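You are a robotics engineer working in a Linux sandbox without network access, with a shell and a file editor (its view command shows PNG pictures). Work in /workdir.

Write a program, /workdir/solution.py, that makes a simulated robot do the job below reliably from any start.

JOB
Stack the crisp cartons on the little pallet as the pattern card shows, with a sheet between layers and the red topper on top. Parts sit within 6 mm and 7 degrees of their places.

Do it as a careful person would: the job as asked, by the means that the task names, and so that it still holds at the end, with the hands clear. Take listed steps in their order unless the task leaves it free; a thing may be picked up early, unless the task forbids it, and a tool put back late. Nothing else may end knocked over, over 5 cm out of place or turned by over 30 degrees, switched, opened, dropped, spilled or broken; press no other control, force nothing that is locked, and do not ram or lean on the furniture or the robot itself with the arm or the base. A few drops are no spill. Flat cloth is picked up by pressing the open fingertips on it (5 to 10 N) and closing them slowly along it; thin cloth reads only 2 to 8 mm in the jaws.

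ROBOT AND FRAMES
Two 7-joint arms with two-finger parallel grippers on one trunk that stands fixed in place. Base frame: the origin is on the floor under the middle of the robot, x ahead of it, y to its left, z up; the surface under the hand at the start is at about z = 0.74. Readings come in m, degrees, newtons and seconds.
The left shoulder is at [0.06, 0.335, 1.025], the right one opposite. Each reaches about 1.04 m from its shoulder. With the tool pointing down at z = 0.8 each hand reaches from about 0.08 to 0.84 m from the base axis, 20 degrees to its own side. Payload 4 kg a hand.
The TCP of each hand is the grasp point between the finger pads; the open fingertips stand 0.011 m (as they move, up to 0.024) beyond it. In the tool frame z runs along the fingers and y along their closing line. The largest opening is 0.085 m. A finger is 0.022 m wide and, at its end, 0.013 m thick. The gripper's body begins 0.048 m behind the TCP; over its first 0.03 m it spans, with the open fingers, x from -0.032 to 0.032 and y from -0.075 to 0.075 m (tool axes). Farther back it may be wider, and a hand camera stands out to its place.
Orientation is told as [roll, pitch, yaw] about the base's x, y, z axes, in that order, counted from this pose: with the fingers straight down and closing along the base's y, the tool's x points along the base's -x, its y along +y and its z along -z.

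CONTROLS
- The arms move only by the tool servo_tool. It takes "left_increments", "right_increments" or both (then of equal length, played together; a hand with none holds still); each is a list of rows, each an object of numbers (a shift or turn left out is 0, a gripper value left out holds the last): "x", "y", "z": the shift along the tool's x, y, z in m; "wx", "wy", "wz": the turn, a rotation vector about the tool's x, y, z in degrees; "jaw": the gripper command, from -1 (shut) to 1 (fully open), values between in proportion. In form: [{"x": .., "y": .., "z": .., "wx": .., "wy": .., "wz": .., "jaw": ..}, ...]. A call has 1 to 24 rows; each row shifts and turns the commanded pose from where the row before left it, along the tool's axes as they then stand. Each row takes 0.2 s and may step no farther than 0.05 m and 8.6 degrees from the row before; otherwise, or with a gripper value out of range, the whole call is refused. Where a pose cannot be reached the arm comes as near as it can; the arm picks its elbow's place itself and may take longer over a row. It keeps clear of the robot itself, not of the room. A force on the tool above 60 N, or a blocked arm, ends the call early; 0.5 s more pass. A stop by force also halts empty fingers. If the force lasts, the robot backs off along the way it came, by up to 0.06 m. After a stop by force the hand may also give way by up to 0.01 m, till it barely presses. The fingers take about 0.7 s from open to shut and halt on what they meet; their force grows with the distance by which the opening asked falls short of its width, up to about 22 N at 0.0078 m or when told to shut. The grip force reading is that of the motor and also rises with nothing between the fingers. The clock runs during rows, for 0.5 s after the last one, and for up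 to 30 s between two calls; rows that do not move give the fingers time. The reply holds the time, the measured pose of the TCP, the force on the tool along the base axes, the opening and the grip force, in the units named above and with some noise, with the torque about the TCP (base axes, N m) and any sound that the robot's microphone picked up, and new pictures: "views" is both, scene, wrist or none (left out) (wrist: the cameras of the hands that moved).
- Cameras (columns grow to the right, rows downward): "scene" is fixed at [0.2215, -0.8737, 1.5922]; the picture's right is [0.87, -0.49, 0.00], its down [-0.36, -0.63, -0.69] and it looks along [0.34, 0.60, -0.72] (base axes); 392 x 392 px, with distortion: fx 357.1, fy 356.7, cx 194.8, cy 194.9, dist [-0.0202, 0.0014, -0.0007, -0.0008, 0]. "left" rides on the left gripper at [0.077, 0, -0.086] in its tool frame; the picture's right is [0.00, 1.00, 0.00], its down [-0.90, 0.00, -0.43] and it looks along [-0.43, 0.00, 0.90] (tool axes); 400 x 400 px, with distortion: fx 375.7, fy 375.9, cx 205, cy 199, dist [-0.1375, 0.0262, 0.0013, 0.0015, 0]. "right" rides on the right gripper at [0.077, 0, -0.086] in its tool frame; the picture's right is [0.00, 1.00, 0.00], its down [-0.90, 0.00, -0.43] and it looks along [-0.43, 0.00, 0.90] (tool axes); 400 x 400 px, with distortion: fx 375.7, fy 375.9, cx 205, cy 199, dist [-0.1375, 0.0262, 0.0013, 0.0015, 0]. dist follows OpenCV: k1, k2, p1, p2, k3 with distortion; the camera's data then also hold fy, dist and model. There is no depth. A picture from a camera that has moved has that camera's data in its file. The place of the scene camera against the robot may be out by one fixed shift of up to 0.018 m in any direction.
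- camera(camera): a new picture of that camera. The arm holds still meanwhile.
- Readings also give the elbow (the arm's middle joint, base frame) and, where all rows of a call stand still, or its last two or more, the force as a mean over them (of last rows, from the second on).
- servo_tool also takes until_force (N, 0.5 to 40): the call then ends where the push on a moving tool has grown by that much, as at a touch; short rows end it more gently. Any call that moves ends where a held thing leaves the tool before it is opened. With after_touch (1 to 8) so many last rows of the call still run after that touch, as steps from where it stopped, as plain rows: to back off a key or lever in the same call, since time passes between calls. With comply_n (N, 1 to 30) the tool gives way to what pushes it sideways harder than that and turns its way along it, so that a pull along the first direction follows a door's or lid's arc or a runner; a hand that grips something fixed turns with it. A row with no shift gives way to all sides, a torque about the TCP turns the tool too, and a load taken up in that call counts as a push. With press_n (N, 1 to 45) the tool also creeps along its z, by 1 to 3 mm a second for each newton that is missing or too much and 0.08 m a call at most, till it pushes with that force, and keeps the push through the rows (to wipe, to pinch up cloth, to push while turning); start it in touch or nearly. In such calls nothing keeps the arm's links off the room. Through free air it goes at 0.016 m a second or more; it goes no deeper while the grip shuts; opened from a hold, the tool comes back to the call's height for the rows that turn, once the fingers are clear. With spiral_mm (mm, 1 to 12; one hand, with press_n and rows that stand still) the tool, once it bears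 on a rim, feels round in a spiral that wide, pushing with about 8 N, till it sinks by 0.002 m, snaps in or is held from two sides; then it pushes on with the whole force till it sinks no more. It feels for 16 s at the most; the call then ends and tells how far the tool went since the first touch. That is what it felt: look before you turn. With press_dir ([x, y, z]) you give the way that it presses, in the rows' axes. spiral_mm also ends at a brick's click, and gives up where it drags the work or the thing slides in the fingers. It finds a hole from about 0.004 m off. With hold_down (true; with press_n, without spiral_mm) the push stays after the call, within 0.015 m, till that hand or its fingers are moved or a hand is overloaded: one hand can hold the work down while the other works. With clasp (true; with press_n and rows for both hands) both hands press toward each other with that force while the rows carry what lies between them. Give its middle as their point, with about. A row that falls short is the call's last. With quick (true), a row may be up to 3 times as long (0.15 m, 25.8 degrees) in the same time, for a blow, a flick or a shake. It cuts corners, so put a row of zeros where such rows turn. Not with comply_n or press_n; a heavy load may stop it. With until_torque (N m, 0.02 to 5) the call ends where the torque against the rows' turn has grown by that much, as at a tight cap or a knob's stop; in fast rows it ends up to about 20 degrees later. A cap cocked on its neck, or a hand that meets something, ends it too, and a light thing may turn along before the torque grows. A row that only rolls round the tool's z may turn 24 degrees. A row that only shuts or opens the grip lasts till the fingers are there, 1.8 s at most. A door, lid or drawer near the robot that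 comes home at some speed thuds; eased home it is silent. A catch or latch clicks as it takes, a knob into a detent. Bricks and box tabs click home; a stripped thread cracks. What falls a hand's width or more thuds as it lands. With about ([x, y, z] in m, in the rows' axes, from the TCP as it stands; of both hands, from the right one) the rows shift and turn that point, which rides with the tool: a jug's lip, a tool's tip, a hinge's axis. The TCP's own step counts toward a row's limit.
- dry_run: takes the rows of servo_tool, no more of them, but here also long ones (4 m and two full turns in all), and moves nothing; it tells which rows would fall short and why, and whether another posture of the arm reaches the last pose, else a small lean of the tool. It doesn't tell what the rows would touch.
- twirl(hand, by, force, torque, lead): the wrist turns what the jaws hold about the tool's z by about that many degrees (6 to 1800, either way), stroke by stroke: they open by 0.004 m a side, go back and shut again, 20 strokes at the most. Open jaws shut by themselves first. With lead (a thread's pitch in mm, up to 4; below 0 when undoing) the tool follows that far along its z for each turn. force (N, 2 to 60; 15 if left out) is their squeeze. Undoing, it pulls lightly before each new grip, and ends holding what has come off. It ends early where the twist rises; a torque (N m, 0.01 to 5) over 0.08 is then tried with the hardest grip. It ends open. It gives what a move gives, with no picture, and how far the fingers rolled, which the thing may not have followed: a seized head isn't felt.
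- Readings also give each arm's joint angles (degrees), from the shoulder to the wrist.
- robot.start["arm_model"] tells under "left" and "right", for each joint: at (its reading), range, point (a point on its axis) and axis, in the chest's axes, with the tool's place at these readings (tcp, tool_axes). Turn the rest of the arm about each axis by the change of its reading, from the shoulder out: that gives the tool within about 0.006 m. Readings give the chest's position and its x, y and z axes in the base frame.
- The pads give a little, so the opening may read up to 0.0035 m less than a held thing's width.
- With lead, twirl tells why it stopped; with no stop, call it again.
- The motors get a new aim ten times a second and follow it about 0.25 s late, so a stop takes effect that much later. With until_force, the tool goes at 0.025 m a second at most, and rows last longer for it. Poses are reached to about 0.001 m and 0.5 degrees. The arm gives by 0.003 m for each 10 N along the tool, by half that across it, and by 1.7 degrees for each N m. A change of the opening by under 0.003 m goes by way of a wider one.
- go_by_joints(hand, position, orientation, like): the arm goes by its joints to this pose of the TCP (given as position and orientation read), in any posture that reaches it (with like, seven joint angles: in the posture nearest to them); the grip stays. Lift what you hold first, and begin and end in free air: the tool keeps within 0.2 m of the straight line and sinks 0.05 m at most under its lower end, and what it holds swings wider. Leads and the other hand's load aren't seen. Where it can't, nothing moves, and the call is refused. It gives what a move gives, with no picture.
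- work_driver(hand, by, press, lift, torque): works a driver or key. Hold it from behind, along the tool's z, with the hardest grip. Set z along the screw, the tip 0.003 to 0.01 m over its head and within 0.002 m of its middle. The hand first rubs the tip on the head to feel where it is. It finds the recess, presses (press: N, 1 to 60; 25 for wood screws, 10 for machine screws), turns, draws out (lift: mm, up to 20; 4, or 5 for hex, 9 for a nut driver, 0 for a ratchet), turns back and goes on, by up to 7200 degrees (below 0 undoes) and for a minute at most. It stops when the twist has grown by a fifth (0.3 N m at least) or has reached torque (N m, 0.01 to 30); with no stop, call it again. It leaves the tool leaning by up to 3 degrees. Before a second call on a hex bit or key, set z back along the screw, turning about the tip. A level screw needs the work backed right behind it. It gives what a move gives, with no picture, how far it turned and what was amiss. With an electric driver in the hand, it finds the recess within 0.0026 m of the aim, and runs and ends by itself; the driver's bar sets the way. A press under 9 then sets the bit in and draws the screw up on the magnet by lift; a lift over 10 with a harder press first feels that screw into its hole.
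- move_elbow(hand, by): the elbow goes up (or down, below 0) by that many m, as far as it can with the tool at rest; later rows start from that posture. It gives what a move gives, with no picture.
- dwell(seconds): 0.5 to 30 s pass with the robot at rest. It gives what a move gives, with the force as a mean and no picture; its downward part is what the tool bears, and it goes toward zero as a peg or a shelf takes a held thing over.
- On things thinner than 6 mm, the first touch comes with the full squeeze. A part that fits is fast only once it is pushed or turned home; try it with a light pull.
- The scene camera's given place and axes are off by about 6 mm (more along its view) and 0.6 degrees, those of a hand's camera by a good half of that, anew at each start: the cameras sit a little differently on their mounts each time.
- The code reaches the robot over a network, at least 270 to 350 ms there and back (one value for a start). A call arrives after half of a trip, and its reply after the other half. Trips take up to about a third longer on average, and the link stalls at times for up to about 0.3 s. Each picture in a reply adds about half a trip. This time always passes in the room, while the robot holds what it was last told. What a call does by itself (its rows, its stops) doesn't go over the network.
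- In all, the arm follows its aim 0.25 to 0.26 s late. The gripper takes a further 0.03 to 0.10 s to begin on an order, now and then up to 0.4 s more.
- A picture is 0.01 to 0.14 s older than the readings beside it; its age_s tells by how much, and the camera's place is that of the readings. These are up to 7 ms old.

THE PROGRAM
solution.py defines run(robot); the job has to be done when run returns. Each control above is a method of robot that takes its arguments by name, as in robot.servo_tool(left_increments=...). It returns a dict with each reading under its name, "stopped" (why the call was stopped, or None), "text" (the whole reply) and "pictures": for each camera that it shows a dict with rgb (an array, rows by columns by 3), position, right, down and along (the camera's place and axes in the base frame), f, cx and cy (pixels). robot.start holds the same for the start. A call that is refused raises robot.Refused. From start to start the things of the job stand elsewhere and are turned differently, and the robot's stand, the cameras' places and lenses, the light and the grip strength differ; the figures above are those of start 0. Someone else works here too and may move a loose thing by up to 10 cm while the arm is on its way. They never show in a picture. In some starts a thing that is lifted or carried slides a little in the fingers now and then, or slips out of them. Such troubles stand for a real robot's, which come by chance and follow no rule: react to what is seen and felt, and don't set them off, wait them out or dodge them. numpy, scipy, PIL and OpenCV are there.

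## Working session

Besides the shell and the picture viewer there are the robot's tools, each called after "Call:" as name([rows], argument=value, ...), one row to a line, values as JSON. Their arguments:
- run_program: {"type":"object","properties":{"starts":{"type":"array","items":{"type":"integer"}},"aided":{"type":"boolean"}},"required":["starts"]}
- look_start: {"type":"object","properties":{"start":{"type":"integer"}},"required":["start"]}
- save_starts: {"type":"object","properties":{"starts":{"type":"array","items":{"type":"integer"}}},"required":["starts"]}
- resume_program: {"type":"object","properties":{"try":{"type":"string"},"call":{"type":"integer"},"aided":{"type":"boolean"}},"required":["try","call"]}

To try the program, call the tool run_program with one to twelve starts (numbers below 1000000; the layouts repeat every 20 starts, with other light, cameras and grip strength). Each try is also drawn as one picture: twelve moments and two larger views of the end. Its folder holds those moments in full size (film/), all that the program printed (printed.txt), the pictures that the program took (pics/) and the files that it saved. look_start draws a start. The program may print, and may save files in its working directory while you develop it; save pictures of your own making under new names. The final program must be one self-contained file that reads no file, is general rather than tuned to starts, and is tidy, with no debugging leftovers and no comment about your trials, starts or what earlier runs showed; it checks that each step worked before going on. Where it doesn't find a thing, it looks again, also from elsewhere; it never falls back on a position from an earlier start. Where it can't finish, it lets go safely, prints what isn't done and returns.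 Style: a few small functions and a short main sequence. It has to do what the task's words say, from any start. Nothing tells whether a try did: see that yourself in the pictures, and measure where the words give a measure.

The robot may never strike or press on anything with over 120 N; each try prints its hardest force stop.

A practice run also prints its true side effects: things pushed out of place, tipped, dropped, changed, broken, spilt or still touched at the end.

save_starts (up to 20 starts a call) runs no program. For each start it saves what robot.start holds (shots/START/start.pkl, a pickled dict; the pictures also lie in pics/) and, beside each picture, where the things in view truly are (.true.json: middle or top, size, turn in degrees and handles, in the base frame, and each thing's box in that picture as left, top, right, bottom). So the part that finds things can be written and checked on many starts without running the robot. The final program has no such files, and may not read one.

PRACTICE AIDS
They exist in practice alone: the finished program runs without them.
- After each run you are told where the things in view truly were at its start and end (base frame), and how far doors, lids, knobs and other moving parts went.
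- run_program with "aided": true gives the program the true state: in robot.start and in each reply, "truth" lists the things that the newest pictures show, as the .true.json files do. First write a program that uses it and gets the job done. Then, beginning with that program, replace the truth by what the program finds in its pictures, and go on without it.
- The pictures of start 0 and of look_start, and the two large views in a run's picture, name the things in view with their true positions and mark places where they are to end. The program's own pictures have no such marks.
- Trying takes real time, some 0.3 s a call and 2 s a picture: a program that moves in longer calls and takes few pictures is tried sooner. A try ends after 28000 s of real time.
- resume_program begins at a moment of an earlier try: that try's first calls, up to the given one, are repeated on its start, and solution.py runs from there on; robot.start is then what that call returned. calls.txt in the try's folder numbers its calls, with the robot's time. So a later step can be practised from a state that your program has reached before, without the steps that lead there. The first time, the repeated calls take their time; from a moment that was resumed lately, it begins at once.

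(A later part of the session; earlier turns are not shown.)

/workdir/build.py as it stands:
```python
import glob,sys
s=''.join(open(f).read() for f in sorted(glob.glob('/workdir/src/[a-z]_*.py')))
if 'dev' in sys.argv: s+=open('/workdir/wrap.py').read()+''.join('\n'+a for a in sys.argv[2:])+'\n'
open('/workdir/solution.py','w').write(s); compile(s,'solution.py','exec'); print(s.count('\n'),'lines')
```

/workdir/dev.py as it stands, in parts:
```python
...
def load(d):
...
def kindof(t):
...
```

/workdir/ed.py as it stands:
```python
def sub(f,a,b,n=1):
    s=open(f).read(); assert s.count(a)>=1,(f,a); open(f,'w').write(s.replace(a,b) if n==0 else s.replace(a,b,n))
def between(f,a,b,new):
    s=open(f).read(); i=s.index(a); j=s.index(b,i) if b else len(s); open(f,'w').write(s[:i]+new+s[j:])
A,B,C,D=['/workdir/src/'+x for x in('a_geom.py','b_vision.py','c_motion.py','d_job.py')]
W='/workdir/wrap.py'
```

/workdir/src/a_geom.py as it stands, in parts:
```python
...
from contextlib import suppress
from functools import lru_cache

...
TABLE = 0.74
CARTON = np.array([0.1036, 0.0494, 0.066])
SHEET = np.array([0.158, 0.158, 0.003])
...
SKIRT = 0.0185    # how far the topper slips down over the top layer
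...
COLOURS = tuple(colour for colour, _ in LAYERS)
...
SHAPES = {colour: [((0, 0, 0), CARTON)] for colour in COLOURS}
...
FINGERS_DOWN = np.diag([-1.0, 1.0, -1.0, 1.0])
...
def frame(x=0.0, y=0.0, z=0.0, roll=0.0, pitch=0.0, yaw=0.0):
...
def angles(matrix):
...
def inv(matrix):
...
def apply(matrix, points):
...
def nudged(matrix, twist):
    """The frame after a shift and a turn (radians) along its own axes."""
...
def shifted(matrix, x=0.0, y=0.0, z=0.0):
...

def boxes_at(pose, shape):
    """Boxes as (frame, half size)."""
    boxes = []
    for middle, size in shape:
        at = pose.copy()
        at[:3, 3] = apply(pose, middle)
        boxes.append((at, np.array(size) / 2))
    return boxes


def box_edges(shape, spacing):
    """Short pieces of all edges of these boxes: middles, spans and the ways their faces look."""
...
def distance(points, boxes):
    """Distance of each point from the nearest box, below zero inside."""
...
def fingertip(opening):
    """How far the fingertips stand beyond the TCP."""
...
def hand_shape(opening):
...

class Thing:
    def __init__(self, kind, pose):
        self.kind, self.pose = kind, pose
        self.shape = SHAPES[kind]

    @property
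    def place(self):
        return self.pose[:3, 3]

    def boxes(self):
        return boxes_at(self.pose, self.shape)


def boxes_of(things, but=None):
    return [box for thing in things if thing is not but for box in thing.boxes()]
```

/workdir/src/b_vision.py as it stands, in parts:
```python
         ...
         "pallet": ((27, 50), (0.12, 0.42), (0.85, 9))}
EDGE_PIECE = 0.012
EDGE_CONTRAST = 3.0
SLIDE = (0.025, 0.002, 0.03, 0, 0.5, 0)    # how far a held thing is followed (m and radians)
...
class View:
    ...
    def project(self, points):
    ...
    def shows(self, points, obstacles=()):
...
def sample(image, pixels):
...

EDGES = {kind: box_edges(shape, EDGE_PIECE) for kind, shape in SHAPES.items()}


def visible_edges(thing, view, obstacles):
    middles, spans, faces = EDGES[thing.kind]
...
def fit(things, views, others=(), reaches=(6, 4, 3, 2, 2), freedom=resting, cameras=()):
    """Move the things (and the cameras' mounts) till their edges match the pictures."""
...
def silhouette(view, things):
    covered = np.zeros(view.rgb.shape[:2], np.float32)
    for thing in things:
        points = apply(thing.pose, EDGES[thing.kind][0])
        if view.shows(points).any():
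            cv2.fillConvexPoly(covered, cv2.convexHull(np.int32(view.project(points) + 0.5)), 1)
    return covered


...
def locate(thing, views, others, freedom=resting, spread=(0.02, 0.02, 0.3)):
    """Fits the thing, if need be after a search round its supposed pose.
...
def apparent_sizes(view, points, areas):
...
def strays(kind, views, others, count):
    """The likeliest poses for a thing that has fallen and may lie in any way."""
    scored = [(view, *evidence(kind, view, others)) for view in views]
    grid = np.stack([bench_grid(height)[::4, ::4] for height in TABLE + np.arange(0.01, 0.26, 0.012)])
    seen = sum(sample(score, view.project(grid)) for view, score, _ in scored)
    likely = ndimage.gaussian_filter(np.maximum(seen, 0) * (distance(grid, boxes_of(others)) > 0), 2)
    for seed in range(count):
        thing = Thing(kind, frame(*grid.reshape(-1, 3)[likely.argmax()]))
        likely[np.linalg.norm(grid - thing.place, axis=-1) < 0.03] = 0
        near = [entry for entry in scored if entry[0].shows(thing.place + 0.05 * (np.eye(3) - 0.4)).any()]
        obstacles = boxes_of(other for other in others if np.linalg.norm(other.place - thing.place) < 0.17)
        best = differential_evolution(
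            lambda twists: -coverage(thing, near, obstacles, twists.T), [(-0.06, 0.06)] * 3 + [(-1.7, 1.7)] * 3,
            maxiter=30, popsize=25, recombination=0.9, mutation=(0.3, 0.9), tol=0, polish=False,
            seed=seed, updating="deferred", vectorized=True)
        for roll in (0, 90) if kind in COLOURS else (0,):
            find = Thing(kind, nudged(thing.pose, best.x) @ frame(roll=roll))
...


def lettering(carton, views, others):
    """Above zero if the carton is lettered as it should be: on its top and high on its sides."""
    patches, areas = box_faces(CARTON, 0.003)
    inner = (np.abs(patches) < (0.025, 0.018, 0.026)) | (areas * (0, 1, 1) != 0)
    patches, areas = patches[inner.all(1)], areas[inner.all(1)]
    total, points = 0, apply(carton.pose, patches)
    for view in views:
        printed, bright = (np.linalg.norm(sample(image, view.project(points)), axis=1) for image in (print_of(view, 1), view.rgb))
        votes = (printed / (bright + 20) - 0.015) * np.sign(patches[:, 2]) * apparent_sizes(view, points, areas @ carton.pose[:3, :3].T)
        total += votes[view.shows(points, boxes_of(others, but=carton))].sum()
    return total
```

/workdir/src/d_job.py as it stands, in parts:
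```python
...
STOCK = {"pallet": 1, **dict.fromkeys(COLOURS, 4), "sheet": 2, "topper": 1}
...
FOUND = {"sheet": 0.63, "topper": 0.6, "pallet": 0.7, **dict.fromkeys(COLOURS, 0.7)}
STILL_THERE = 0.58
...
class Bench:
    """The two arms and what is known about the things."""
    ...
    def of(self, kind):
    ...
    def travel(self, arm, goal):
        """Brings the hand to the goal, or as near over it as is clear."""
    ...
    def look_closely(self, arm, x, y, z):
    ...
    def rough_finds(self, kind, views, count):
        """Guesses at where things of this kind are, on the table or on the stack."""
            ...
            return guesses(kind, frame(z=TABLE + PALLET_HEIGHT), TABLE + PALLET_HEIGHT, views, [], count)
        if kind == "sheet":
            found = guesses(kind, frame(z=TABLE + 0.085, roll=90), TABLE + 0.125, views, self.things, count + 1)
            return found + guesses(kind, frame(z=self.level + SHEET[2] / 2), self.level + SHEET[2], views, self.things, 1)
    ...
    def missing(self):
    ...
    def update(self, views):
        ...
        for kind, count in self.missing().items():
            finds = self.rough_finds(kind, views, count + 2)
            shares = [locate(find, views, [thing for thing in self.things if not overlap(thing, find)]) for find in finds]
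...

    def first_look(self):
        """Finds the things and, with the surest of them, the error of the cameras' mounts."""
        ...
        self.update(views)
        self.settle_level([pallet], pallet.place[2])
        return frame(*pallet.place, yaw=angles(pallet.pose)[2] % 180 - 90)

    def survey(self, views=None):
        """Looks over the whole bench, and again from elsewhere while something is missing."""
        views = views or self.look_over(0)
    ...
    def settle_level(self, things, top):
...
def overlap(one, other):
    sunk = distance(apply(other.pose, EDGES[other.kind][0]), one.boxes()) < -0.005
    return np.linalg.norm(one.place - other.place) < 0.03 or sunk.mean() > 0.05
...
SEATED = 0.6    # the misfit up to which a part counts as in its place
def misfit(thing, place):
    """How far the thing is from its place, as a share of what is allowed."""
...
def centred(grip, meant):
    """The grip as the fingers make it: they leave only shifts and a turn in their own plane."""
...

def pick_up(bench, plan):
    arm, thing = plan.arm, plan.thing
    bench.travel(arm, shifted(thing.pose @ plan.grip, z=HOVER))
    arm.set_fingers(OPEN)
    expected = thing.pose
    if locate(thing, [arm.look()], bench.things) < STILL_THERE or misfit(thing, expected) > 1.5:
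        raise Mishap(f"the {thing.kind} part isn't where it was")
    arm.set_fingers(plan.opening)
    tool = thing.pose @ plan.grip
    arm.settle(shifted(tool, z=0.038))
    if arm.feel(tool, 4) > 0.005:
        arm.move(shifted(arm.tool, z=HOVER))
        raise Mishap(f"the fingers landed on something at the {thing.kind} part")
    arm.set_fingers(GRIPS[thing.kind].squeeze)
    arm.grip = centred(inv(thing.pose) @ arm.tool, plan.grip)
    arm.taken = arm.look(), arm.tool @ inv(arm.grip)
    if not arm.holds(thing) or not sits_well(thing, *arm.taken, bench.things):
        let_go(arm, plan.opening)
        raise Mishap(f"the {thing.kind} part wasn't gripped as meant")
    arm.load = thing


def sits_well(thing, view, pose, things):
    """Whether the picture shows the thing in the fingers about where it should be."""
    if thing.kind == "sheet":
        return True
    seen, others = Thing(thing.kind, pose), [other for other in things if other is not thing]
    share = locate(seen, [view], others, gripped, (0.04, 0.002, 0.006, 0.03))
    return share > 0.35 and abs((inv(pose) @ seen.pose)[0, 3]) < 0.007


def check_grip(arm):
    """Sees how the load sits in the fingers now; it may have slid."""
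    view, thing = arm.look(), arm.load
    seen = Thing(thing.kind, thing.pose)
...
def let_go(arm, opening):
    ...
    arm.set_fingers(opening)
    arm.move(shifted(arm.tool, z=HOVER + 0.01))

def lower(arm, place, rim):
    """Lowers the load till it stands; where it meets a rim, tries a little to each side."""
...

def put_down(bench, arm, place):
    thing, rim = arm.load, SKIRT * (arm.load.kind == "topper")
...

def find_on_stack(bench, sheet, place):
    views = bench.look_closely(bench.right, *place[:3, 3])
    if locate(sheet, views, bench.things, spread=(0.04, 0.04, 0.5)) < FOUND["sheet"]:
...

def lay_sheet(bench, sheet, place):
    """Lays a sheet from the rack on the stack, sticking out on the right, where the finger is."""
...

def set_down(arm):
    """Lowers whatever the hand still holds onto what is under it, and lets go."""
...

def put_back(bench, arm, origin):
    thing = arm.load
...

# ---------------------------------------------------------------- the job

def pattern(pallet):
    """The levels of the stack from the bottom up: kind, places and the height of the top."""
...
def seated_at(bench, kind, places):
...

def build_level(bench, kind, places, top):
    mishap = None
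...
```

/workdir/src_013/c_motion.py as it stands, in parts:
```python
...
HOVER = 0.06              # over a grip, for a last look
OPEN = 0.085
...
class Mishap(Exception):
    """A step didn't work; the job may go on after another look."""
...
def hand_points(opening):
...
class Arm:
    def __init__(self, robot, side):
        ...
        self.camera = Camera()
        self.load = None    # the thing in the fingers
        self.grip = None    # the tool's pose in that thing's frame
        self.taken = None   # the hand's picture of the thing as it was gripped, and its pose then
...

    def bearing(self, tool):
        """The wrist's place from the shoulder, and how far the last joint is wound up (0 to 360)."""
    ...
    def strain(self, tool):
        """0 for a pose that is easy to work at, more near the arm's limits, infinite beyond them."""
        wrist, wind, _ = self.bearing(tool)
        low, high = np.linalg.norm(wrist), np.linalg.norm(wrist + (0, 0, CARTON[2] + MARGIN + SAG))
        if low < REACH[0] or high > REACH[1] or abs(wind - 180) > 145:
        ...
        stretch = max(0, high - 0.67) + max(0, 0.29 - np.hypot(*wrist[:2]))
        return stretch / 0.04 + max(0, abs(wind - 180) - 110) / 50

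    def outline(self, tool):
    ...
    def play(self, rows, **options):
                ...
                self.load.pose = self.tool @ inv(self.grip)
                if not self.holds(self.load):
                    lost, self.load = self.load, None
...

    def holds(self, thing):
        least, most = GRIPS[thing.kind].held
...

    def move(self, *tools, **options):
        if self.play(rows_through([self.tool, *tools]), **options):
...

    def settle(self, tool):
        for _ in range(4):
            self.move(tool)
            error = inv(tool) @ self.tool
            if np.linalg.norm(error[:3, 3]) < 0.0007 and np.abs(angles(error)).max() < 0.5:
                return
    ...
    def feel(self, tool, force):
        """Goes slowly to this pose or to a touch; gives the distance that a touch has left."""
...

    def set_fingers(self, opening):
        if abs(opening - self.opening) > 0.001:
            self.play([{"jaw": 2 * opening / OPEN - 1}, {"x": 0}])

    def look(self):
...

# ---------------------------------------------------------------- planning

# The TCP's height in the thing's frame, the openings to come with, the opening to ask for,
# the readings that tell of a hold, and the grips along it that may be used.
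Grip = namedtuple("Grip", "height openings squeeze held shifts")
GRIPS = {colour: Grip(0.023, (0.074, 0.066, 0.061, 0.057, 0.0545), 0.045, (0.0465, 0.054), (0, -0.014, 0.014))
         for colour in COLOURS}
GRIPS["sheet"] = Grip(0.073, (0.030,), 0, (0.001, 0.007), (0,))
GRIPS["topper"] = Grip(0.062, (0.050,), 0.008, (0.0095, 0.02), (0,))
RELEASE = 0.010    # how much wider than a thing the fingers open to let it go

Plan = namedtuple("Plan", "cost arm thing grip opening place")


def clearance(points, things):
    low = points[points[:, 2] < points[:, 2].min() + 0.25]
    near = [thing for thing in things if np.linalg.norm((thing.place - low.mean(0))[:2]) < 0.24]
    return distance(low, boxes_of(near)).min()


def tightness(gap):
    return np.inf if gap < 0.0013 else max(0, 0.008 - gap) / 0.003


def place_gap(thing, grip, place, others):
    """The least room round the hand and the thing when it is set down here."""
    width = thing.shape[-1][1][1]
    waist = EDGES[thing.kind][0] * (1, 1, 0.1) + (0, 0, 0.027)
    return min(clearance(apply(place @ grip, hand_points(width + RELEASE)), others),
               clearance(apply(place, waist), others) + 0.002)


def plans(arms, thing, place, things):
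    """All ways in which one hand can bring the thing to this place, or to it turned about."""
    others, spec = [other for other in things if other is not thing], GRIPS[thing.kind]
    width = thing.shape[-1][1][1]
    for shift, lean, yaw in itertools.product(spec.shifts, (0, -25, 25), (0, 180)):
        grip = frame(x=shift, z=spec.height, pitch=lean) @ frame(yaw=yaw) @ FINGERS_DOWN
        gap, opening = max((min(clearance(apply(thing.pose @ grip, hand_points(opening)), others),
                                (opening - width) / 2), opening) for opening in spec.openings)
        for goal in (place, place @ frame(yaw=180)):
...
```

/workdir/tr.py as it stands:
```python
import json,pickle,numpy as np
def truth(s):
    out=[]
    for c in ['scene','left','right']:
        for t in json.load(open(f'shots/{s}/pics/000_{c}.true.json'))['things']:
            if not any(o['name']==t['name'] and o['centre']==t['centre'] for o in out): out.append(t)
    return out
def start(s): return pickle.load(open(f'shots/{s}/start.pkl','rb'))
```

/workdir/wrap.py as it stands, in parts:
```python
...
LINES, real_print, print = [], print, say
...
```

```bash
cd /workdir && cp -r src src_015 && cat > e3.py <<'EOF'
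from ed import *
between(B,'def lettering',None,'''def lettering(carton, views, others):
    """Above zero if the carton's bold name is where it should be: on its top and high on its sides."""
    total, across = 0, np.linspace(-1, 1, 5)
    for up, side in itertools.product((-1, 1), (-1, 0, 1)):
        normal = np.array([0, side, 0 if side else up])
        ys, zs = (0, up * 0.0155 + 0.005 * across) if side else (0.015 * across, 0)
        strip = np.stack(np.meshgrid(np.linspace(-0.025, 0.025, 20), ys, zs, indexing="ij"), -1)
        points = apply(carton.pose, strip.reshape(-1, 3) + normal * CARTON / 2)
        for view in views:
            if view.shows(points, boxes_of(others, but=carton)).all():
                shades = np.log(sample(view.rgb, view.project(points)) + 10).reshape(20, 5, 3)
                busy = np.linalg.norm(np.diff(shades, axis=0), axis=-1).mean()
                size = apparent_sizes(view, points, carton.pose[:3, :3] @ normal).mean()
                total += up * (busy - 0.05) * size ** 2
    return total
''')
between(B,'        for roll in (0, 90) if kind','def lettering','''        pose = nudged(thing.pose, best.x)
        if pose[2, 2] < 0:
            pose = pose @ frame(z=2 * thing.shape[0][0][2], roll=180)
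        for turn in (frame(), frame(roll=90) if kind in COLOURS else frame(yaw=90)):
            find = Thing(kind, pose @ turn)
            fit([find], views, others, (10, 8, 6, 5), free)
            yield locate(find, views, others, free, (0.008,) * 3 + (0.1,) * 3), find


''')
sub(A,'''        self.shape = SHAPES[kind]
''','''        self.shape = SHAPES[kind]
        self.tried = []    # the grips that have been tried on it
''')
sub(A,'from functools import lru_cache','from functools import lru_cache, partial')

# ---- arm
sub(C,'''        wrist, wind, _ = self.bearing(tool)
        low, high''','''        tilt = np.degrees(np.arccos(np.clip(-tool[2, 2], -1, 1)))
        if tilt > 75 or tool[0, 2] < -0.45:
            return np.inf
        wrist, wind, _ = self.bearing(tool)
        low, high''')
sub(C,'''        return stretch / 0.04 + max(0, abs(wind - 180) - 110) / 50
''','''        return stretch / 0.04 + (abs(wind - 180) / 155) ** 6 + (tilt / 24) ** 2
''')
sub(C,"if not self.holds(self.load):","if not self.holds:")
between(C,'    def holds(self, thing):','    def move(','')
sub(C,'''    def bearing(self, tool):''','''    @property
    def holds(self):
        return self.opening > self.asked + 0.0014

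    def bearing(self, tool):''')
sub(C,'''        self.load = None    # the thing in the fingers
''','''        self.asked = OPEN   # the opening last asked for
        self.load = None    # the thing in the fingers
''')
sub(C,'''    def set_fingers(self, opening):
''','''    def set_fingers(self, opening):
        self.asked = opening
''')
sub(C,'''    def settle(self, tool):
        for _ in range(4):
            self.move(tool)
            error = inv(tool) @ self.tool
''','''    def settle(self, *tools):
        for _ in range(4):
            self.move(*tools)
            tools, error = tools[-1:], inv(tools[-1]) @ self.tool
''')
between(C,'# ---------------------------------------------------------------- planning',None,'''# ---------------------------------------------------------------- planning

DEPTH = 0.010      # of the TCP under the top of what it grips
RELEASE = 0.010    # how much wider than a thing the fingers open to let it go
PLAYS = (0.005, 0.008, 0.012, 0.017, 0.025, 0.05)    # how much wider they may come to grip it
SHIFTS = (0, 0.014, 0.028, 0.040, 0.055, 0.072)      # of a grip from the middle of a thing

# The tool's pose in the thing's frame, and the angle by which the fingers may come askew.
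Grip = namedtuple("Grip", "cost pose width slant")
Plan = namedtuple("Plan", "cost arm thing grip opening place act", defaults=(None, None))


@lru_cache(maxsize=None)
def grips(kind, plain):
    """The ways to grip such a thing; plain ones come from its top, near its middle."""
    middle, size = SHAPES[kind][-1]
    shifts, leans = (SHIFTS[:2], (0, 25)) if plain else (SHIFTS, (0, 25, 45))
    slants = (0, 20, 40) if kind == "sheet" and not plain else (0,)
    choices = [np.union1d(values, np.negative(values)) for values in (shifts, leans, slants)]
    found = []
    for turn in Rotation.create_group("O").as_matrix().round():
        side = frame(*middle)
        side[:3, :3] = turn
        length, width, height = np.abs(size @ turn)
        if width < 0.07 and (turn[2, 2] > 0 or kind == "sheet" or not plain):
            found += [Grip(abs(shift) / 0.02 + abs(slant) / 8,
                           side @ frame(x=shift, z=height / 2 - DEPTH, pitch=lean) @ FINGERS_DOWN, width, slant)
                      for shift, lean, slant in itertools.product(*choices) if abs(shift) < length / 2 - 0.005]
    return found


def grip_tool(thing, grip):
    return thing.pose @ grip.pose @ frame(roll=grip.slant) if grip.slant else thing.pose @ grip.pose


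def around(point, things):
    return [thing for thing in things if np.linalg.norm((thing.place - point)[:2]) < 0.26]


def hand_room(tool, opening, things):
    """The least distance of the hand from the things and the table."""
    near, points = around(apply(tool, (0, 0, -0.08)), things), apply(tool, hand_points(round(opening, 3)))
    edges = np.vstack([np.zeros((1, 3))] + [thing.edges() for thing in near])
    return min(points[:, 2].min() - TABLE, distance(points, boxes_of(near)).min(),
               distance(edges, boxes_at(tool, hand_shape(opening))).min())


def thing_room(thing, place, others):
    """The least distance of the thing from its neighbours at this place."""
    waist = Thing(thing.kind, place).edges() * (1, 1, 0) + (0, 0, place[2, 3] + 0.015 + 0.012 * (place[2, 2] > 0.9))
    return distance(waist, boxes_of(around(place[:3, 3], others), but=thing)).min()


def place_room(plan, grip, things):
    """The least room round the hand and the thing when it is set down."""
    others = [other for other in things if other is not plan.thing]
    return min(hand_room(plan.place @ grip, plan.grip.width + RELEASE, others),
               thing_room(plan.thing, plan.place, others) + 0.002)


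def tightness(room):
    return np.inf if room < 0.0013 else max(0, 0.008 - room) / 0.003


def pickups(arms, thing, choices, things):
    """Those of these grips that an arm reaches and has room for, as plans without a place."""
    found = []
    for grip in choices:
        tool = grip_tool(thing, grip)
        strains = {arm: arm.strain(tool) for arm in arms}
        if min(strains.values()) < np.inf:
            openings = [min(OPEN, grip.width + play) for play in PLAYS]
            rooms = [min(hand_room(tool, opening, things), 0.012) for opening in openings]
            cost = grip.cost + tightness(max(rooms)) + 2 * sum(tried is grip for tried in thing.tried)
            found += [Plan(cost + strain, arm, thing, grip, openings[np.argmax(rooms)])
                      for arm, strain in strains.items() if cost + strain < np.inf]
    return found


def best_plan(picks, places, things, act):
    """The cheapest way to go on from one of these pickups to one of these places."""
    options = [pick._replace(cost=pick.cost + pick.arm.strain(place @ pick.grip.pose), place=place, act=act)
               for pick in picks for place in places]
    best, least = None, np.inf
    for plan in sorted(options, key=lambda plan: plan.cost):
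        if plan.cost < least:
            cost = plan.cost + tightness(place_room(plan, plan.grip.pose, things))
            if cost < least:
                best, least = plan._replace(cost=cost), cost
    return best


def least_strain(arms, thing, place):
    """A rough cost of bringing the thing to this place, by reach alone."""
    straight = [grip.pose for grip in grips(thing.kind, True) if grip.cost == 0 and grip.pose[2, 2] < -0.99]
    return min(6, *(sum(min(arm.strain(pose @ grip) for grip in straight) for pose in (thing.pose, place))
                    for arm in arms))
''')
sub(A,'''    def boxes(self):
        return boxes_at(self.pose, self.shape)
''','''    def boxes(self):
        return boxes_at(self.pose, self.shape)

    def edges(self):
        return apply(self.pose, EDGES[self.kind][0])
''')
sub(A,'''class Thing:''','''EDGES = {kind: box_edges(shape, 0.012) for kind, shape in SHAPES.items()}


class Thing:''')
sub(B,'''EDGES = {kind: box_edges(shape, EDGE_PIECE) for kind, shape in SHAPES.items()}


''','')
sub(B,'EDGE_PIECE = 0.012\n','')
sub(B,'points = apply(thing.pose, EDGES[thing.kind][0])','points = thing.edges()')
sub(D,'apply(other.pose, EDGES[other.kind][0])','other.edges()')

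# ---- bench
between(D,'            finds = self.rough_finds(kind, views, count + 2)','    def first_look','''            finds = [(locate(find, views, [thing for thing in self.things if not overlap(thing, find)]), find)
                     for find in self.rough_finds(kind, views, count + 2)]
            if self.built and sum(share > 0.88 for share, _ in finds) < count:
                finds += [(share - 0.1, find) for share, find in strays(kind, views[-12:], self.things, 4)]
            for share, find in sorted(finds, key=lambda pair: -pair[0]):
                if (kind in self.missing() and share > FOUND[kind]
                        and not any(overlap(thing, find) for thing in self.things)):
                    if self.built and kind in COLOURS and lettering(find, views, self.things) < 0:
                        find.pose = find.pose @ frame(roll=180)
                    self.loose.append(find)

''')
sub(D,'''        self.settle_level([pallet], pallet.place[2])
''','''        self.settle_level([pallet], pallet.place[2])
        if "sheet" not in self.missing():
            x, y, _ = np.mean([sheet.place for sheet in self.of("sheet")], axis=0)
            self.built.append(Thing("rack", frame(x, y, TABLE, yaw=angles(self.of("sheet")[0].pose)[2])))
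''')

between(D,'def pick_up(bench, plan):','def check_grip','''def pick_up(bench, plan):
    arm, thing, expected = plan.arm, plan.thing, plan.thing.pose
    thing.tried.append(plan.grip)
    bench.travel(arm, backed(grip_tool(thing, plan.grip), HOVER))
    arm.set_fingers(OPEN)
    if locate(thing, [arm.look()], bench.things) < STILL_THERE or misfit(thing, expected) > 1.5:
        raise Mishap(f"the {thing.kind} part isn't where it was")
    arm.set_fingers(plan.opening)
    tool = grip_tool(thing, plan.grip)
    arm.settle(backed(tool, HOVER), backed(tool, 0.04))
    if arm.feel(tool, 4) > 0.005:
        arm.move(backed(arm.tool, HOVER))
        raise Mishap(f"the fingers landed on something at the {thing.kind} part")
    arm.set_fingers(max(0, plan.grip.width - (0.0044 if thing.kind in COLOURS else 0.006)))
    arm.grip = centred(inv(thing.pose) @ arm.tool, plan.grip.pose)
    arm.taken = arm.look(), arm.tool @ inv(arm.grip)
    if not arm.holds or not sits_well(plan, bench.things):
        let_go(arm, plan.opening)
        raise Mishap(f"the {thing.kind} part wasn't gripped as meant")
    arm.load = thing


def sits_well(plan, things):
    """Whether the opening and the picture show the thing in the fingers about as it should be."""
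    thing, (view, pose) = plan.thing, plan.arm.taken
    if thing.kind == "sheet" or has_fallen(thing):
        return True
    seen, others = Thing(thing.kind, pose), [other for other in things if other is not thing]
    share = locate(seen, [view], others, gripped, (0.04, 0.002, 0.006, 0.03))
    return (share > 0.35 and abs((inv(pose) @ seen.pose)[0, 3]) < 0.007
            and plan.arm.opening < plan.grip.width + 0.005)


''')
sub(D,'arm.move(shifted(arm.tool, z=HOVER + 0.01))','arm.move(backed(arm.tool, HOVER + 0.01))')
sub(A,'''def boxes_at(''','''def backed(tool, way):
    return tool @ frame(z=-way)


def boxes_at(''')
between(D,'def put_down(','def find_on_stack','''def release(bench, plan):
    """Lets go of the thing and sees that it stays there."""
    arm, thing = plan.arm, plan.thing
    let_go(arm, plan.grip.width + RELEASE)
    thing.pose, thing.tried = plan.place, []
    arm.set_fingers(OPEN)
    if locate(thing, [arm.look()], bench.things) < STILL_THERE:
        raise Mishap(f"the {thing.kind} part isn't where it was set down")


def put_on_stack(bench, plan):
    arm, thing, place = plan.arm, plan.thing, plan.place
    rim = SKIRT * (thing.kind == "topper")
    bench.travel(arm, shifted(place @ arm.grip, z=rim + 0.03))
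    check_grip(arm)
    if place_room(plan, arm.grip, bench.things) < 0:
        raise Mishap(f"the {thing.kind} part has slid too far to be set down here")
    arm.settle(shifted(place @ arm.grip, z=thing.place[2] - place[2, 3]))
    if arm.feel(shifted(place @ arm.grip, z=rim + 0.012), 3) > 0.005:
        raise Mishap(f"the {thing.kind} part landed on something")
    lower(arm, place, rim)
    release(bench, plan)


def put_on_table(bench, plan):
    tool = plan.place @ plan.arm.grip
    bench.travel(plan.arm, shifted(tool, z=0.03))
    plan.arm.feel(shifted(tool, z=-0.025), 2.5)
    release(bench, plan)


def stack(bench, plan):
    """Carries a part to its place; if it can't be set down there, back to where it was."""
    origin = plan.thing.pose
    pick_up(bench, plan)
    try:
        put_on_stack(bench, plan)
    finally:
        if plan.arm.load:
            put_on_table(bench, plan._replace(place=origin))


def set_aside(bench, plan):
    pick_up(bench, plan)
    put_on_table(bench, plan)


def push(bench, arm, opening, start, end):
    """Comes down beside a thing and pushes it, with the flank of the fingers."""
    bench.travel(arm, shifted(start, z=0.05))
    arm.set_fingers(opening)
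    arm.settle(shifted(start, z=max(0.02, TABLE + 0.095 - start[2, 3])))
    if arm.feel(start, 2) < 0.003:
        arm.feel(end, 3)
        back = (start - end)[:3, 3]
        arm.move(shifted(arm.tool, *0.008 * back / np.linalg.norm(back)))
    arm.move(shifted(arm.tool, z=0.05))


def shove(bench, plan):
    push(bench, plan.arm, plan.opening, grip_tool(plan.thing, plan.grip), plan.place @ plan.grip.pose)
    plan.thing.pose = plan.place
    if locate(plan.thing, bench.look_closely(plan.arm, *plan.thing.place + (0, 0, 0.05)), bench.things) < STILL_THERE:
        raise Mishap(f"the {plan.thing.kind} part isn't where it was pushed to")


''')
between(D,'def lay_sheet(','def set_down','''def lay_sheet(bench, plan):
    """Lays a sheet on the stack, far edge first, and draws the finger from under the near one."""
    arm, sheet, normal = plan.arm, plan.thing, plan.thing.pose[:3, 2]
    x, y, _ = bench.built[0].place
    pick_up(bench, plan)
    lifted = shifted(arm.tool, *0.055 * (normal * normal[2] + (0, 0, 1)))
    if abs(normal[2]) < 0.2:
        arm.move(lifted, shifted(lifted, *(x + 0.13, y - 0.04, 1.09) - lifted[:3, 3]))
    else:
        arm.move(lifted)
    tool = plan.place @ arm.grip
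    bench.travel(arm, tool)
    arm.settle(shifted(tool, z=0.025))
    arm.feel(tool, 2)
    arm.load = None
    arm.set_fingers(OPEN)
    arm.feel(shifted(arm.tool, z=-0.025), 3)
    arm.move(shifted(arm.tool, y=-0.05), shifted(arm.tool, y=-0.06, z=0.10))
    sheet.pose = shifted(bench.built[0].pose, y=-0.025, z=bench.level + SHEET[2] / 2 - bench.built[0].place[2])
    find_on_stack(bench, sheet)


def square_sheet(bench, sheet, place):
    """Pushes the edge that sticks out most till it is flush with the cartons."""
    arm = bench.right
    sides = [frame(*place[:3, 3], yaw=angles(place)[2] + yaw) for yaw in (0, 90, 180, 270)]
    out, side = max(((apply(inv(side), sheet.edges())[:, 0].max(), side) for side in sides), key=lambda pair: pair[0])
    start, flush = (side @ frame(x=edge + 0.011, z=fingertip(OPEN) - 0.008) for edge in (out + 0.008, SHEET[0] / 2 + 0.001))
    turn = min((frame(yaw=yaw) @ FINGERS_DOWN for yaw in (0, 180)), key=lambda turn: arm.strain(start @ turn) + (turn[0, 0] > 0) * 0.1)
    push(bench, arm, OPEN, start @ turn, flush @ turn)
    find_on_stack(bench, sheet)


''')
sub(D,'''def find_on_stack(bench, sheet, place):
    views = bench.look_closely(bench.right, *place[:3, 3])''','''def find_on_stack(bench, sheet):
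    views = bench.look_closely(bench.right, *bench.built[0].place[:2], bench.level)''')
between(D,'def put_back(','# ---------------------------------------------------------------- the job','''# ---------------------------------------------------------------- choosing the next move

UPRIGHT = [frame(z=TABLE + CARTON[2] / 2, yaw=yaw) for yaw in (0, 90, 180, 270)]
ON_END = [frame(z=TABLE + CARTON[0] / 2, pitch=pitch, yaw=yaw) for pitch in (90, -90) for yaw in (0, 90, 180, 270)]


def has_fallen(thing):
    return thing.kind in COLOURS and thing.pose[2, 2] < 0.995


def first(options):
    return next(filter(None, options), None)


def stacking(bench, candidates, places):
    """The best way to fill the first of the places that leaves the others easy to reach."""
    costs = np.array([[least_strain(bench.arms, thing, place) for place in places[1:]] for thing in candidates])
    picks = []
    for i, thing in enumerate(candidates):
        rest = np.delete(costs, i, axis=0)
        later = rest[linear_sum_assignment(rest)].sum()
        picks += [pick._replace(cost=pick.cost + later)
                  for pick in pickups(bench.arms, thing, grips(thing.kind, True), bench.things)]
    return best_plan(picks, [places[0], places[0] @ frame(yaw=180)], bench.things, stack)


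def laying(bench, sheet, place):
    """The best way to bring a sheet aslant over the stack, its far edge a little short of its place."""
    aslant = place @ frame(0, SHEET[1] / 2 - 0.022, 0.006, roll=-25) @ frame(y=-SHEET[1] / 2)
    places = [aslant @ frame(roll=roll, yaw=yaw) for roll in (0, 180) for yaw in (0, 90, 180, 270)]
    return first(best_plan(pickups([bench.right], sheet, grips("sheet", plain), bench.things), places, bench.things, lay_sheet)
                 for plain in (True, False))


def moves_aside(bench, carton, lies):
    """Ways to stand the carton on free parts of the table, those nearest to the pallet first."""
    x, y, _ = bench.built[0].place
    picks = pickups(bench.arms, carton, grips(carton.kind, False), bench.things)
    for aside, ahead, side in itertools.product(np.arange(0.2, 0.41, 0.05), np.arange(-0.06, 0.19, 0.06), (1, -1)):
        places = [shifted(lie, x + ahead, y + side * aside) for lie in lies]
        places = [place for place in places if thing_room(carton, place, bench.things) > 0.03]
        yield best_plan(picks, places, bench.things, set_aside)


def shoves(bench, carton):
    """Ways to push a carton that is hemmed in along its length."""
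    for length, yaw in itertools.product((0.04, 0.07, 0.10), (0, 180)):
        ahead = frame(*carton.place[:2], TABLE + 0.054, yaw=angles(carton.pose)[2] + yaw)
        behind = [inv(carton.pose) @ ahead @ frame(x=-CARTON[0] / 2 - 0.017, yaw=turn) @ FINGERS_DOWN for turn in (0, 180)]
        place = shifted(carton.pose, *length * ahead[:3, 0])
        x, y, _ = place[:3, 3] - bench.built[0].place
        if carton.place[2] < TABLE + 0.036 and -0.13 < x < 0.23 and abs(y) < 0.42:
            picks = pickups(bench.arms, carton, [Grip(0, pose, 0.01, 0) for pose in behind], bench.things)
            yield best_plan(picks, [place], bench.things, shove)


def leading_to(goal, plans):
    """The first of these plans after which the goal can be planned."""
    for plan in itertools.islice(filter(None, plans), 8):
        before, plan.thing.pose = plan.thing.pose, plan.place
        possible, plan.thing.pose = goal(), before
        if possible:
            return plan
    return None


def righting(bench, carton):
    """A way to stand a fallen carton upright, or else on its end, from where that can be done."""
    def upright():
        return first(moves_aside(bench, carton, UPRIGHT))
    return upright() or leading_to(upright, moves_aside(bench, carton, ON_END))


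def next_move(bench, candidates, places):
    """Rights a fallen carton, or brings a part to the first of the places."""
    plan = first(righting(bench, thing) for thing in bench.loose if has_fallen(thing))
    if candidates[0].kind == "sheet":
        return plan or laying(bench, candidates[0], places[0])
    return plan or stacking(bench, [thing for thing in candidates if not has_fallen(thing)], places)


def making_room(bench, goal, spots):
    """A move of a carton near these spots after which the goal can be planned."""
    def nearness(thing):
        return np.linalg.norm(thing.place - spots, axis=1).min()
    cartons = sorted((thing for thing in bench.loose if thing.kind in COLOURS and nearness(thing) < 0.16), key=nearness)
    return (first(leading_to(goal, moves_aside(bench, carton, UPRIGHT)) for carton in cartons)
            or first(leading_to(goal, shoves(bench, carton)) for carton in cartons))


''')
between(D,'    if kind == "sheet":\n        sheet = min(','def build_level','''    candidates.sort(key=lambda thing: np.linalg.norm(thing.place - empty[0][:3, 3]))
    if kind == "sheet" and abs(candidates[0].place[2] - empty[0][2, 3]) < 0.006 and candidates[0].pose[2, 2] > 0.99:
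        square_sheet(bench, candidates[0], empty[0])
        return False
    goal = partial(next_move, bench, candidates, empty)
    plan = goal() or making_room(bench, goal, [empty[0][:3, 3], *(thing.place for thing in candidates)])
    if not plan:
        raise Mishap(f"no way was found to bring a {kind} part")
    plan.act(bench, plan)
    return False


''')
EOF
python3 e3.py && python3 build.py && cat > t3.py <<'EOF'
# planner on true layouts
from dev import *
from tr import truth,start
np.set_printoptions(precision=2,suppress=True,linewidth=200)
class R: pass
def show(p):
    return '%s%s%.1f%s%s%s'%(p.thing.kind[0],p.arm.side[0].upper(),p.cost,'s'*int(abs(p.grip.cost)>0),'l'*int(grip_tool(p.thing,p.grip)[2,2]>-.99),{'stack':'','lay_sheet':''}.get(p.act.__name__,'-'+p.act.__name__))
if __name__=='__main__':
  for s in (map(int,sys.argv[1:]) if sys.argv[1:] else range(20)):
    r=R(); r.start=start(s); b=Bench(r); t0=time.time()
    for t in truth(s):
        k=kindof(t)
        if k not in STOCK: continue
        x,y,z=t['centre']
        th=Thing(k,frame(x,y,{'pallet':.772,'topper':.74}.get(k,z),roll=90*(k=='sheet'),yaw=t['yaw']))
        if not any(overlap(th,o) for o in b.things): (b.built if k=='pallet' else b.loose).append(th)
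    b.built.append(Thing('rack',frame(*b.built[0].place[:2]+(.175,0),.74,yaw=90)))
    out=[]
    for kind,places,top in pattern(frame(*b.built[0].place)):
        c=b.of(kind); done=[]
        places=places[:len(c)]
        while places:
            c.sort(key=lambda t:np.linalg.norm(t.place-places[0][:3,3]))
            goal=partial(next_move,b,c,places)
            p=goal() or making_room(b,goal,[places[0][:3,3]]+[t.place for t in c])
            out.append(show(p)+('(%d>%d)'%(angles(grip_tool(p.thing,p.grip)@FINGERS_DOWN)[2],angles(p.place@p.grip.pose@FINGERS_DOWN)[2]) if kind=='sheet' else ''))
            p.thing.pose=places[0] if kind=='sheet' else p.place
            if p.act in (stack,lay_sheet): c.remove(p.thing); done.append(p.thing); places=places[1:]
        b.settle_level(done,top)
    print(s,' '.join(out),'%.0fs'%(time.time()-t0),flush=True)
EOF
python3 t3.py
```

```text
1373 lines
0 oR1.3 oL1.5 oR1.7 oR4.2s sR7.3(-89>180) gR0.0 gR0.1 gL0.1 gR1.5s sR8.4(-89>180) bR0.4 bR0.4 bR0.4 bR1.6s tR0.0 17s
1 oL0.0 oL0.1 oR0.8s oR1.6s sR7.3(-89>180) gR0.0 gR0.1 gL0.1 gR1.5s sR7.3(-89>180) bL2.2l bR0.1 bR0.1 bR1.5s tR0.0 15s
2 oL0.7 oR0.8 oR0.8 oL2.6s sR7.6(-89>180) gR0.1 gL0.1 gL0.1 gL2.9s sR9.6l(90>-157) bR0.0 bR0.1 bL0.1 bR1.5s tR0.0 17s
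3 oR0.2 oL0.7 oL1.1s oR1.5s sR7.4(-89>180) gR0.1 gR0.2 gL0.2 gR2.5s sR7.3(-89>180) bR0.5 bR0.6 bR0.1 bR1.5s tR0.0 15s
4 oL0.0 oR0.1 oL0.1 oR1.5s sR7.3(-89>180) gR0.2 gR0.1 gL0.1 sR7.3(-89>180) bR2.2l bR0.1 bR0.1 bR1.5s tR0.0 15s
5 oL0.0 oR0.1 oR0.1 oR1.5s sR7.3(-89>180) gR0.0 gR0.1 gL0.1 sR7.3(-89>180) bL2.2l bR0.1 bR0.1 bR1.5s tR0.0 14s
6 oR0.3 oR0.8 oR1.3 oR3.8s sR7.4(-89>180) gR0.1 gR0.1 gL0.1 gR1.5s sR7.3(-89>180) bR0.5 bR0.6 bR0.1 bR1.5s tR0.0 16s
7 oR0.3 oL0.4 oR0.4 oR1.6s sR7.4(-89>180) gR0.1 gR0.1 gL0.1 sR7.3(-89>180) bR0.3 bR0.4 bR0.4 bR1.5s tR0.0 15s
8 oL0.0 oR0.1 oL0.6 oL2.5s sR7.3(-89>180) gR1.0 gR0.1 gL0.1 gL1.5s sR7.3(-89>180) bR1.3 bL1.4 bR0.1 bR1.5s tR0.0 16s
9 oL0.1 oR0.2 oL0.5 oL2.9s sR7.3(-89>180) gR0.0 gL0.1 gR0.8 gL2.2s sR7.7(-89>180) bR0.7 bL0.8 bR0.8 bR2.2s tR0.0 15s
10 oL0.1 oR0.1 oL0.1 oR1.5s sR7.3(-89>180) gR0.0 gR0.1 gL0.1 gL1.5s sR7.3(-89>180) bR0.6 bR0.7 bR0.7 bR1.5s tR0.0 17s
11 oR0.7 oL0.7 oL0.9 oR1.5s sR7.3(-89>180) gR0.0 gR0.1 gL0.1 gR2.2s sR8.4(-89>180) bR0.6 bL0.7 bR0.1 bR1.6s tR0.0 16s
12 oL0.0 oR0.1 oL0.1 oR1.5s sR7.3(-89>180) gR0.1 gR0.1 gL0.1 gL1.5s sR7.3(-89>180) bL2.2l bR0.1 bR0.1 bR1.5s tR0.0 16s
13 oL0.1 oR0.1 oL0.8 oR3.0s sR7.3(-89>180) gR0.1 gR0.8 gL0.1 gL2.2s sR8.8(-89>180) bR0.0 bL0.1 bR0.1 bR1.5s tR0.0 20s
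14 oR0.3 oR0.1 oR0.1 oR2.2s sR7.4(-89>180) gR0.1 gR0.2 gL0.2 sR7.3(-89>180) bR0.6 bR0.7 bR0.1 bR1.5s tR0.0 14s
15 oL0.0 oR0.1 oR0.1 oR1.5s sR7.3(-89>180) gR0.8 gL0.5 gL0.9 sR7.3(-89>180) bR1.5 bL1.6 bR0.1 bR1.5s tR0.0 16s
16 oR0.8 oL0.9 oL0.8 oR3.6s sR7.3(-89>180) gR0.1 gR0.2 gL0.2 gR1.5s sR8.4(-89>180) bR0.6 bL0.7 bR0.1 bR1.5s tR0.0 15s
17 oL0.0 oR0.1 oL1.2 oR2.0s sR7.3(-89>180) gR0.2 gR0.2 gL0.1 gR1.5s sR7.3(-89>180) bR0.0 bR0.1 bR0.1 tR0.0 14s
18 oR1.1 oL1.4 oL0.9 oR1.6s sR7.3(-89>180) gR0.0 gR0.1 gL0.1 gR1.5s sR8.4(-89>180) bR0.6 bL0.7 bR0.1 bR1.5s tR0.0 18s
19 oR0.1 oR0.1 oR0.1 oR1.5s sR7.4(-89>180) gR1.1 gR1.1 gL1.1 gR1.5s sR7.4(-89>180) bR0.3 bR0.3 bR0.1 tR0.0 14s
```

```bash
cd /workdir && cat > t29.py <<'EOF'
from t3 import *
FP=pickle.load(open('fallen.pkl','rb'))
def play(b,kind,label):
    t0=time.time(); out=[]
    P=[l for l in pattern(frame(*b.built[0].place)) if l[0]==kind]
    if kind=='sheet': P=P[1:] if any(t.kind=='green' and t.place[2]>.85 for t in b.loose) else P[:1]
    _,places,top=P[0]
    seated=seated_at(b,kind,places); empty=[p for p in places if all(misfit(t,p)>=SEATED for t in seated)]
    c=[t for t in b.of(kind) if t not in seated and not(kind=='sheet' and abs(t.place[2]-.839)<.002 and t.pose[2,2]>.99)]
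    for _ in range(5):
        c.sort(key=lambda t:np.linalg.norm(t.place-empty[0][:3,3]))
        goal=partial(next_move,b,c,empty)
        p=goal() or making_room(b,goal,[empty[0][:3,3]]+[t.place for t in c])
        if not p: out.append('NONE'); break
        T=grip_tool(p.thing,p.grip)
        out.append(show(p)+' c%.1f sl%d op%.3f room%.3f %s>%s@%s'%(p.grip.cost,p.grip.slant,p.opening,hand_room(T,p.opening,b.things),angles(T@FINGERS_DOWN).round(),angles(p.place@p.grip.pose@FINGERS_DOWN).round(),p.place[:3,3]))
        p.thing.pose=p.place
        if p.act in (stack,lay_sheet): break
    print(label,kind,'%.0fs'%(time.time()-t0),*['\n     '+o for o in out],flush=True)
def bench():
    r=R(); r.start=start(0); return Bench(r)
if __name__=='__main__':
  for d,(best,others) in FP.items():
    if '617' in d or (sys.argv[1:] and d[-3:] not in sys.argv[1:]): continue
    b=bench(); T=[Thing(*o) for o in others]; f=Thing(best[1],best[2])
    if f.kind=='sheet' and f.pose[2,2]<0 or '611' in d: f.pose=f.pose@frame(roll=180)
    b.built=[t for t in T if t.kind=='pallet'][:1]+[t for t in T if t.kind=='rack']; b.loose=[t for t in T if t.kind not in('pallet','rack')]+[f]
    play(b,f.kind,d[-3:])
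  b=bench(); b.built=[Thing('pallet',frame(.42,-.11,.772))]
  P=list(pattern(frame(.42,-.11,.772)))
  b.built+=[Thing('orange',p) for p in P[0][1]]+[Thing('sheet',P[1][1][0])]
  last=min(P[2][1],key=lambda p:np.linalg.norm(p[:2,3]-(.447,-.055)))
  for g in (frame(.358,-.458,.773,yaw=-77),frame(.368,-.473,.773,yaw=-85),frame(.36,-.473,.7647,roll=90,yaw=-85),frame(.3,-.473,.773,roll=180,yaw=-85)):
    b.loose=[Thing('green',p) for p in P[2][1] if p is not last]
    b.loose+=[Thing('green',g),Thing('sheet',frame(.625,-.09,.825,roll=90,yaw=90)),Thing('topper',frame(.583,-.371,.74,yaw=19))]
    b.loose+=[Thing('blue',frame(x,y,.773,yaw=a)) for x,y,a in((.423,.08,-89),(.318,-.29,-96),(.423,.22,-90),(.425,-.473,-85))]
    play(b,'green','1189')
EOF
python3 t29.py
```

```text
513 sheet 26s 
     sR14.4sl c6.1 sl20 op0.053 room0.005 [  9.   0. -91.]>[-65.   0. 180.]@[ 0.47 -0.12  0.95]
600 sheet 1s 
     sR17.7l c0.0 sl0 op0.015 room0.006 [  41.  -58. -127.]>[-67.  10. 157.]@[ 0.47 -0.17  0.95]
601 sheet 16s 
     sR19.4sl c6.4 sl-40 op0.053 room0.003 [-38. -17. 143.]>[67. 10. 23.]@[ 0.37 -0.17  0.95]
602 orange 12s 
     oR7.5sl-set_aside c0.7 sl0 op0.085 room0.009 [  0.  43. -88.]>[ -0. -45.  90.]@[ 0.59 -0.41  0.79] 
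     oR9.4l-set_aside c0.0 sl0 op0.074 room0.012 [  0. -25. 180.]>[  0.  65. -90.]@[ 0.59 -0.41  0.77] 
     oL0.7 c0.0 sl0 op0.074 room0.012 [ 0.  0. 89.]>[ 0.  0. 90.]@[ 0.52 -0.03  0.81]
603 sheet 21s 
     sR17.1sl c2.5 sl20 op0.053 room0.006 [  48.  -38. -147.]>[-67.  10. 157.]@[ 0.42 -0.22  0.95]
604 green 6s 
     gR0.3 c0.0 sl0 op0.074 room0.011 [  0.   0. -88.]>[  0.   0. 180.]@[ 0.34 -0.21  0.87]
609 sheet 17s 
     sR15.8sl c6.1 sl20 op0.053 room0.006 [ 31.   1. -90.]>[-65.   0. 180.]@[ 0.42 -0.12  0.88]
610 sheet 1s 
     sR8.8l c0.0 sl0 op0.020 room0.007 [ 27.  -0. -90.]>[-65.   0. 180.]@[ 0.42 -0.17  0.88]
611 green 10s 
     gR0.0 c0.0 sl0 op0.074 room0.012 [  0.   0. -86.]>[  0.   0. -90.]@[ 0.52 -0.19  0.87]
613 orange 2s 
     oL0.4 c0.0 sl0 op0.074 room0.012 [  0.  -0. 120.]>[  0.   0. 180.]@[ 0.44 -0.06  0.81]
614 sheet 1s 
     sR9.3l c0.0 sl0 op0.020 room0.006 [ 27.  -0. -90.]>[-65.   0. 180.]@[ 0.42 -0.22  0.88]
619 sheet 1s 
     sR9.8l c0.0 sl0 op0.015 room0.006 [ 28.  -0. -90.]>[-65.   0. 180.]@[ 0.42 -0.27  0.88]
1189 green 0s 
     gR3.7s c0.7 sl0 op0.054 room0.002 [  0.   0. 103.]>[  0.   0. 180.]@[ 0.45 -0.06  0.87]
1189 green 25s 
     gR2.8-shove c0.0 sl0 op0.027 room0.004 [ 0.  0. 95.]>[ 0.  0. 95.]@[ 0.36 -0.4   0.77] 
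     gR1.5s c0.7 sl0 op0.074 room0.012 [ 0.  0. 95.]>[  0.   0. 180.]@[ 0.45 -0.06  0.87]
1189 green 115s 
     gR2.1-shove c0.0 sl0 op0.035 room0.006 [ 0.  0. 95.]>[ 0.  0. 95.]@[ 0.36 -0.51  0.76] 
     gR7.9sl-set_aside c0.7 sl0 op0.085 room0.009 [  0. -45.  95.]>[  0.  45. -90.]@[ 0.42 -0.31  0.79] 
     gR11.0sl-set_aside c0.7 sl0 op0.074 room0.012 [  0. -25. 180.]>[  0.  65. -90.]@[0.54 0.24 0.77] 
     gL1.5s c0.7 sl0 op0.074 room0.012 [ 0.  0. 90.]>[  0.   0. 180.]@[ 0.45 -0.06  0.87]
1189 green 19s 
     gR7.0l-set_aside c0.0 sl0 op0.074 room0.010 [  0. -45.  95.]>[  0.  45. 180.]@[0.54 0.09 0.79] 
     gL9.0l-set_aside c0.0 sl0 op0.074 room0.012 [  0. -25. 180.]>[ 0. 65. 90.]@[0.54 0.09 0.77] 
     gR1.5s c0.7 sl0 op0.074 room0.012 [  0.   0. -90.]>[  0.   0. 180.]@[ 0.45 -0.06  0.87]
```

```bash
cd /workdir && cat > e4.py <<'EOF'
from ed import *
sub(D,'''ON_END = [frame(z=TABLE + CARTON[0] / 2, pitch=pitch, yaw=yaw) for pitch in (90, -90) for yaw in (0, 90, 180, 270)]''',
'''# On either end, with the top looking at the robot or to a side.
ON_END = [frame(z=TABLE + CARTON[0] / 2, pitch=90, yaw=yaw) @ frame(yaw=end) for yaw in (90, 180, 270) for end in (0, 180)]''')
sub(D,"for plain in (True, False))","for plain in (stands_up(sheet), False))")
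sub(D,"    if abs(normal[2]) < 0.2:","    if stands_up(plan.thing):")
sub(D,'''def first(options):''','''def stands_up(sheet):
    return abs(sheet.pose[2, 2]) < 0.2


def first(options):''')
EOF
python3 e4.py; cat > t30.py <<'EOF'
from t29 import *
for d,(best,others) in FP.items():
    if d[-3:] not in ('604','611'): continue
    b=bench(); T=[Thing(*o) for o in others]; f=Thing(best[1],best[2])
    if '611' in d: f.pose=f.pose@frame(roll=180)
    b.built=[t for t in T if t.kind=='pallet'][:1]+[t for t in T if t.kind=='rack']; b.loose=[t for t in T if t.kind not in('pallet','rack')]+[f]
    print(d,f.place,angles(f.pose),b.built[0].place,[(t.kind,t.place,'%.3f'%distance(f.edges(),t.boxes()).min()) for t in around(f.place,b.things) if t is not f and distance(f.edges(),t.boxes()).min()<.05])
    P=pickups(b.arms,f,grips('green',False),b.things)
    print(len(P),[(round(p.cost,1),p.grip.width,angles(grip_tool(f,p.grip)@FINGERS_DOWN).round()) for p in sorted(P,key=lambda p:p.cost)[:8]])
    t0=time.time(); p=making_room(b,partial(righting,b,f),[f.place]); print(p and (show(p),p.thing.place,p.place[:3,3]),time.time()-t0)
EOF
python3 t30.py
```

```text
runs/014_start604 [ 0.35 -0.29  0.77] [92.48 -0.49  7.09] [ 0.37 -0.16  0.77] [('pallet', array([ 0.37, -0.16,  0.77]), '0.011'), ('orange', array([ 0.32, -0.19,  0.81]), '0.025'), ('orange', array([ 0.4 , -0.21,  0.81]), '0.017'), ('sheet', array([ 0.37, -0.16,  0.84]), '0.048'), ('blue', array([ 0.28, -0.35,  0.77]), '0.002')]
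0 []
('bL2.9sl-set_aside', array([ 0.28, -0.35,  0.77]), array([0.55, 0.04, 0.77])) 17.89804172515869
runs/014_start611 [ 0.54 -0.01  0.8 ] [-35.47  18.39  84.79] [ 0.47 -0.16  0.77] [('pallet', array([ 0.47, -0.16,  0.77]), '0.004'), ('rack', array([ 0.65, -0.16,  0.74]), '0.041'), ('orange', array([ 0.44, -0.1 ,  0.81]), '0.021'), ('orange', array([ 0.52, -0.13,  0.81]), '0.004'), ('sheet', array([ 0.47, -0.16,  0.84]), '0.023'), ('blue', array([0.47, 0.02, 0.77]), '0.002')]
0 []
None 140.35237002372742
```

```bash
cd /workdir && python3 t22.py >/dev/null
```

```text
(no output)
```

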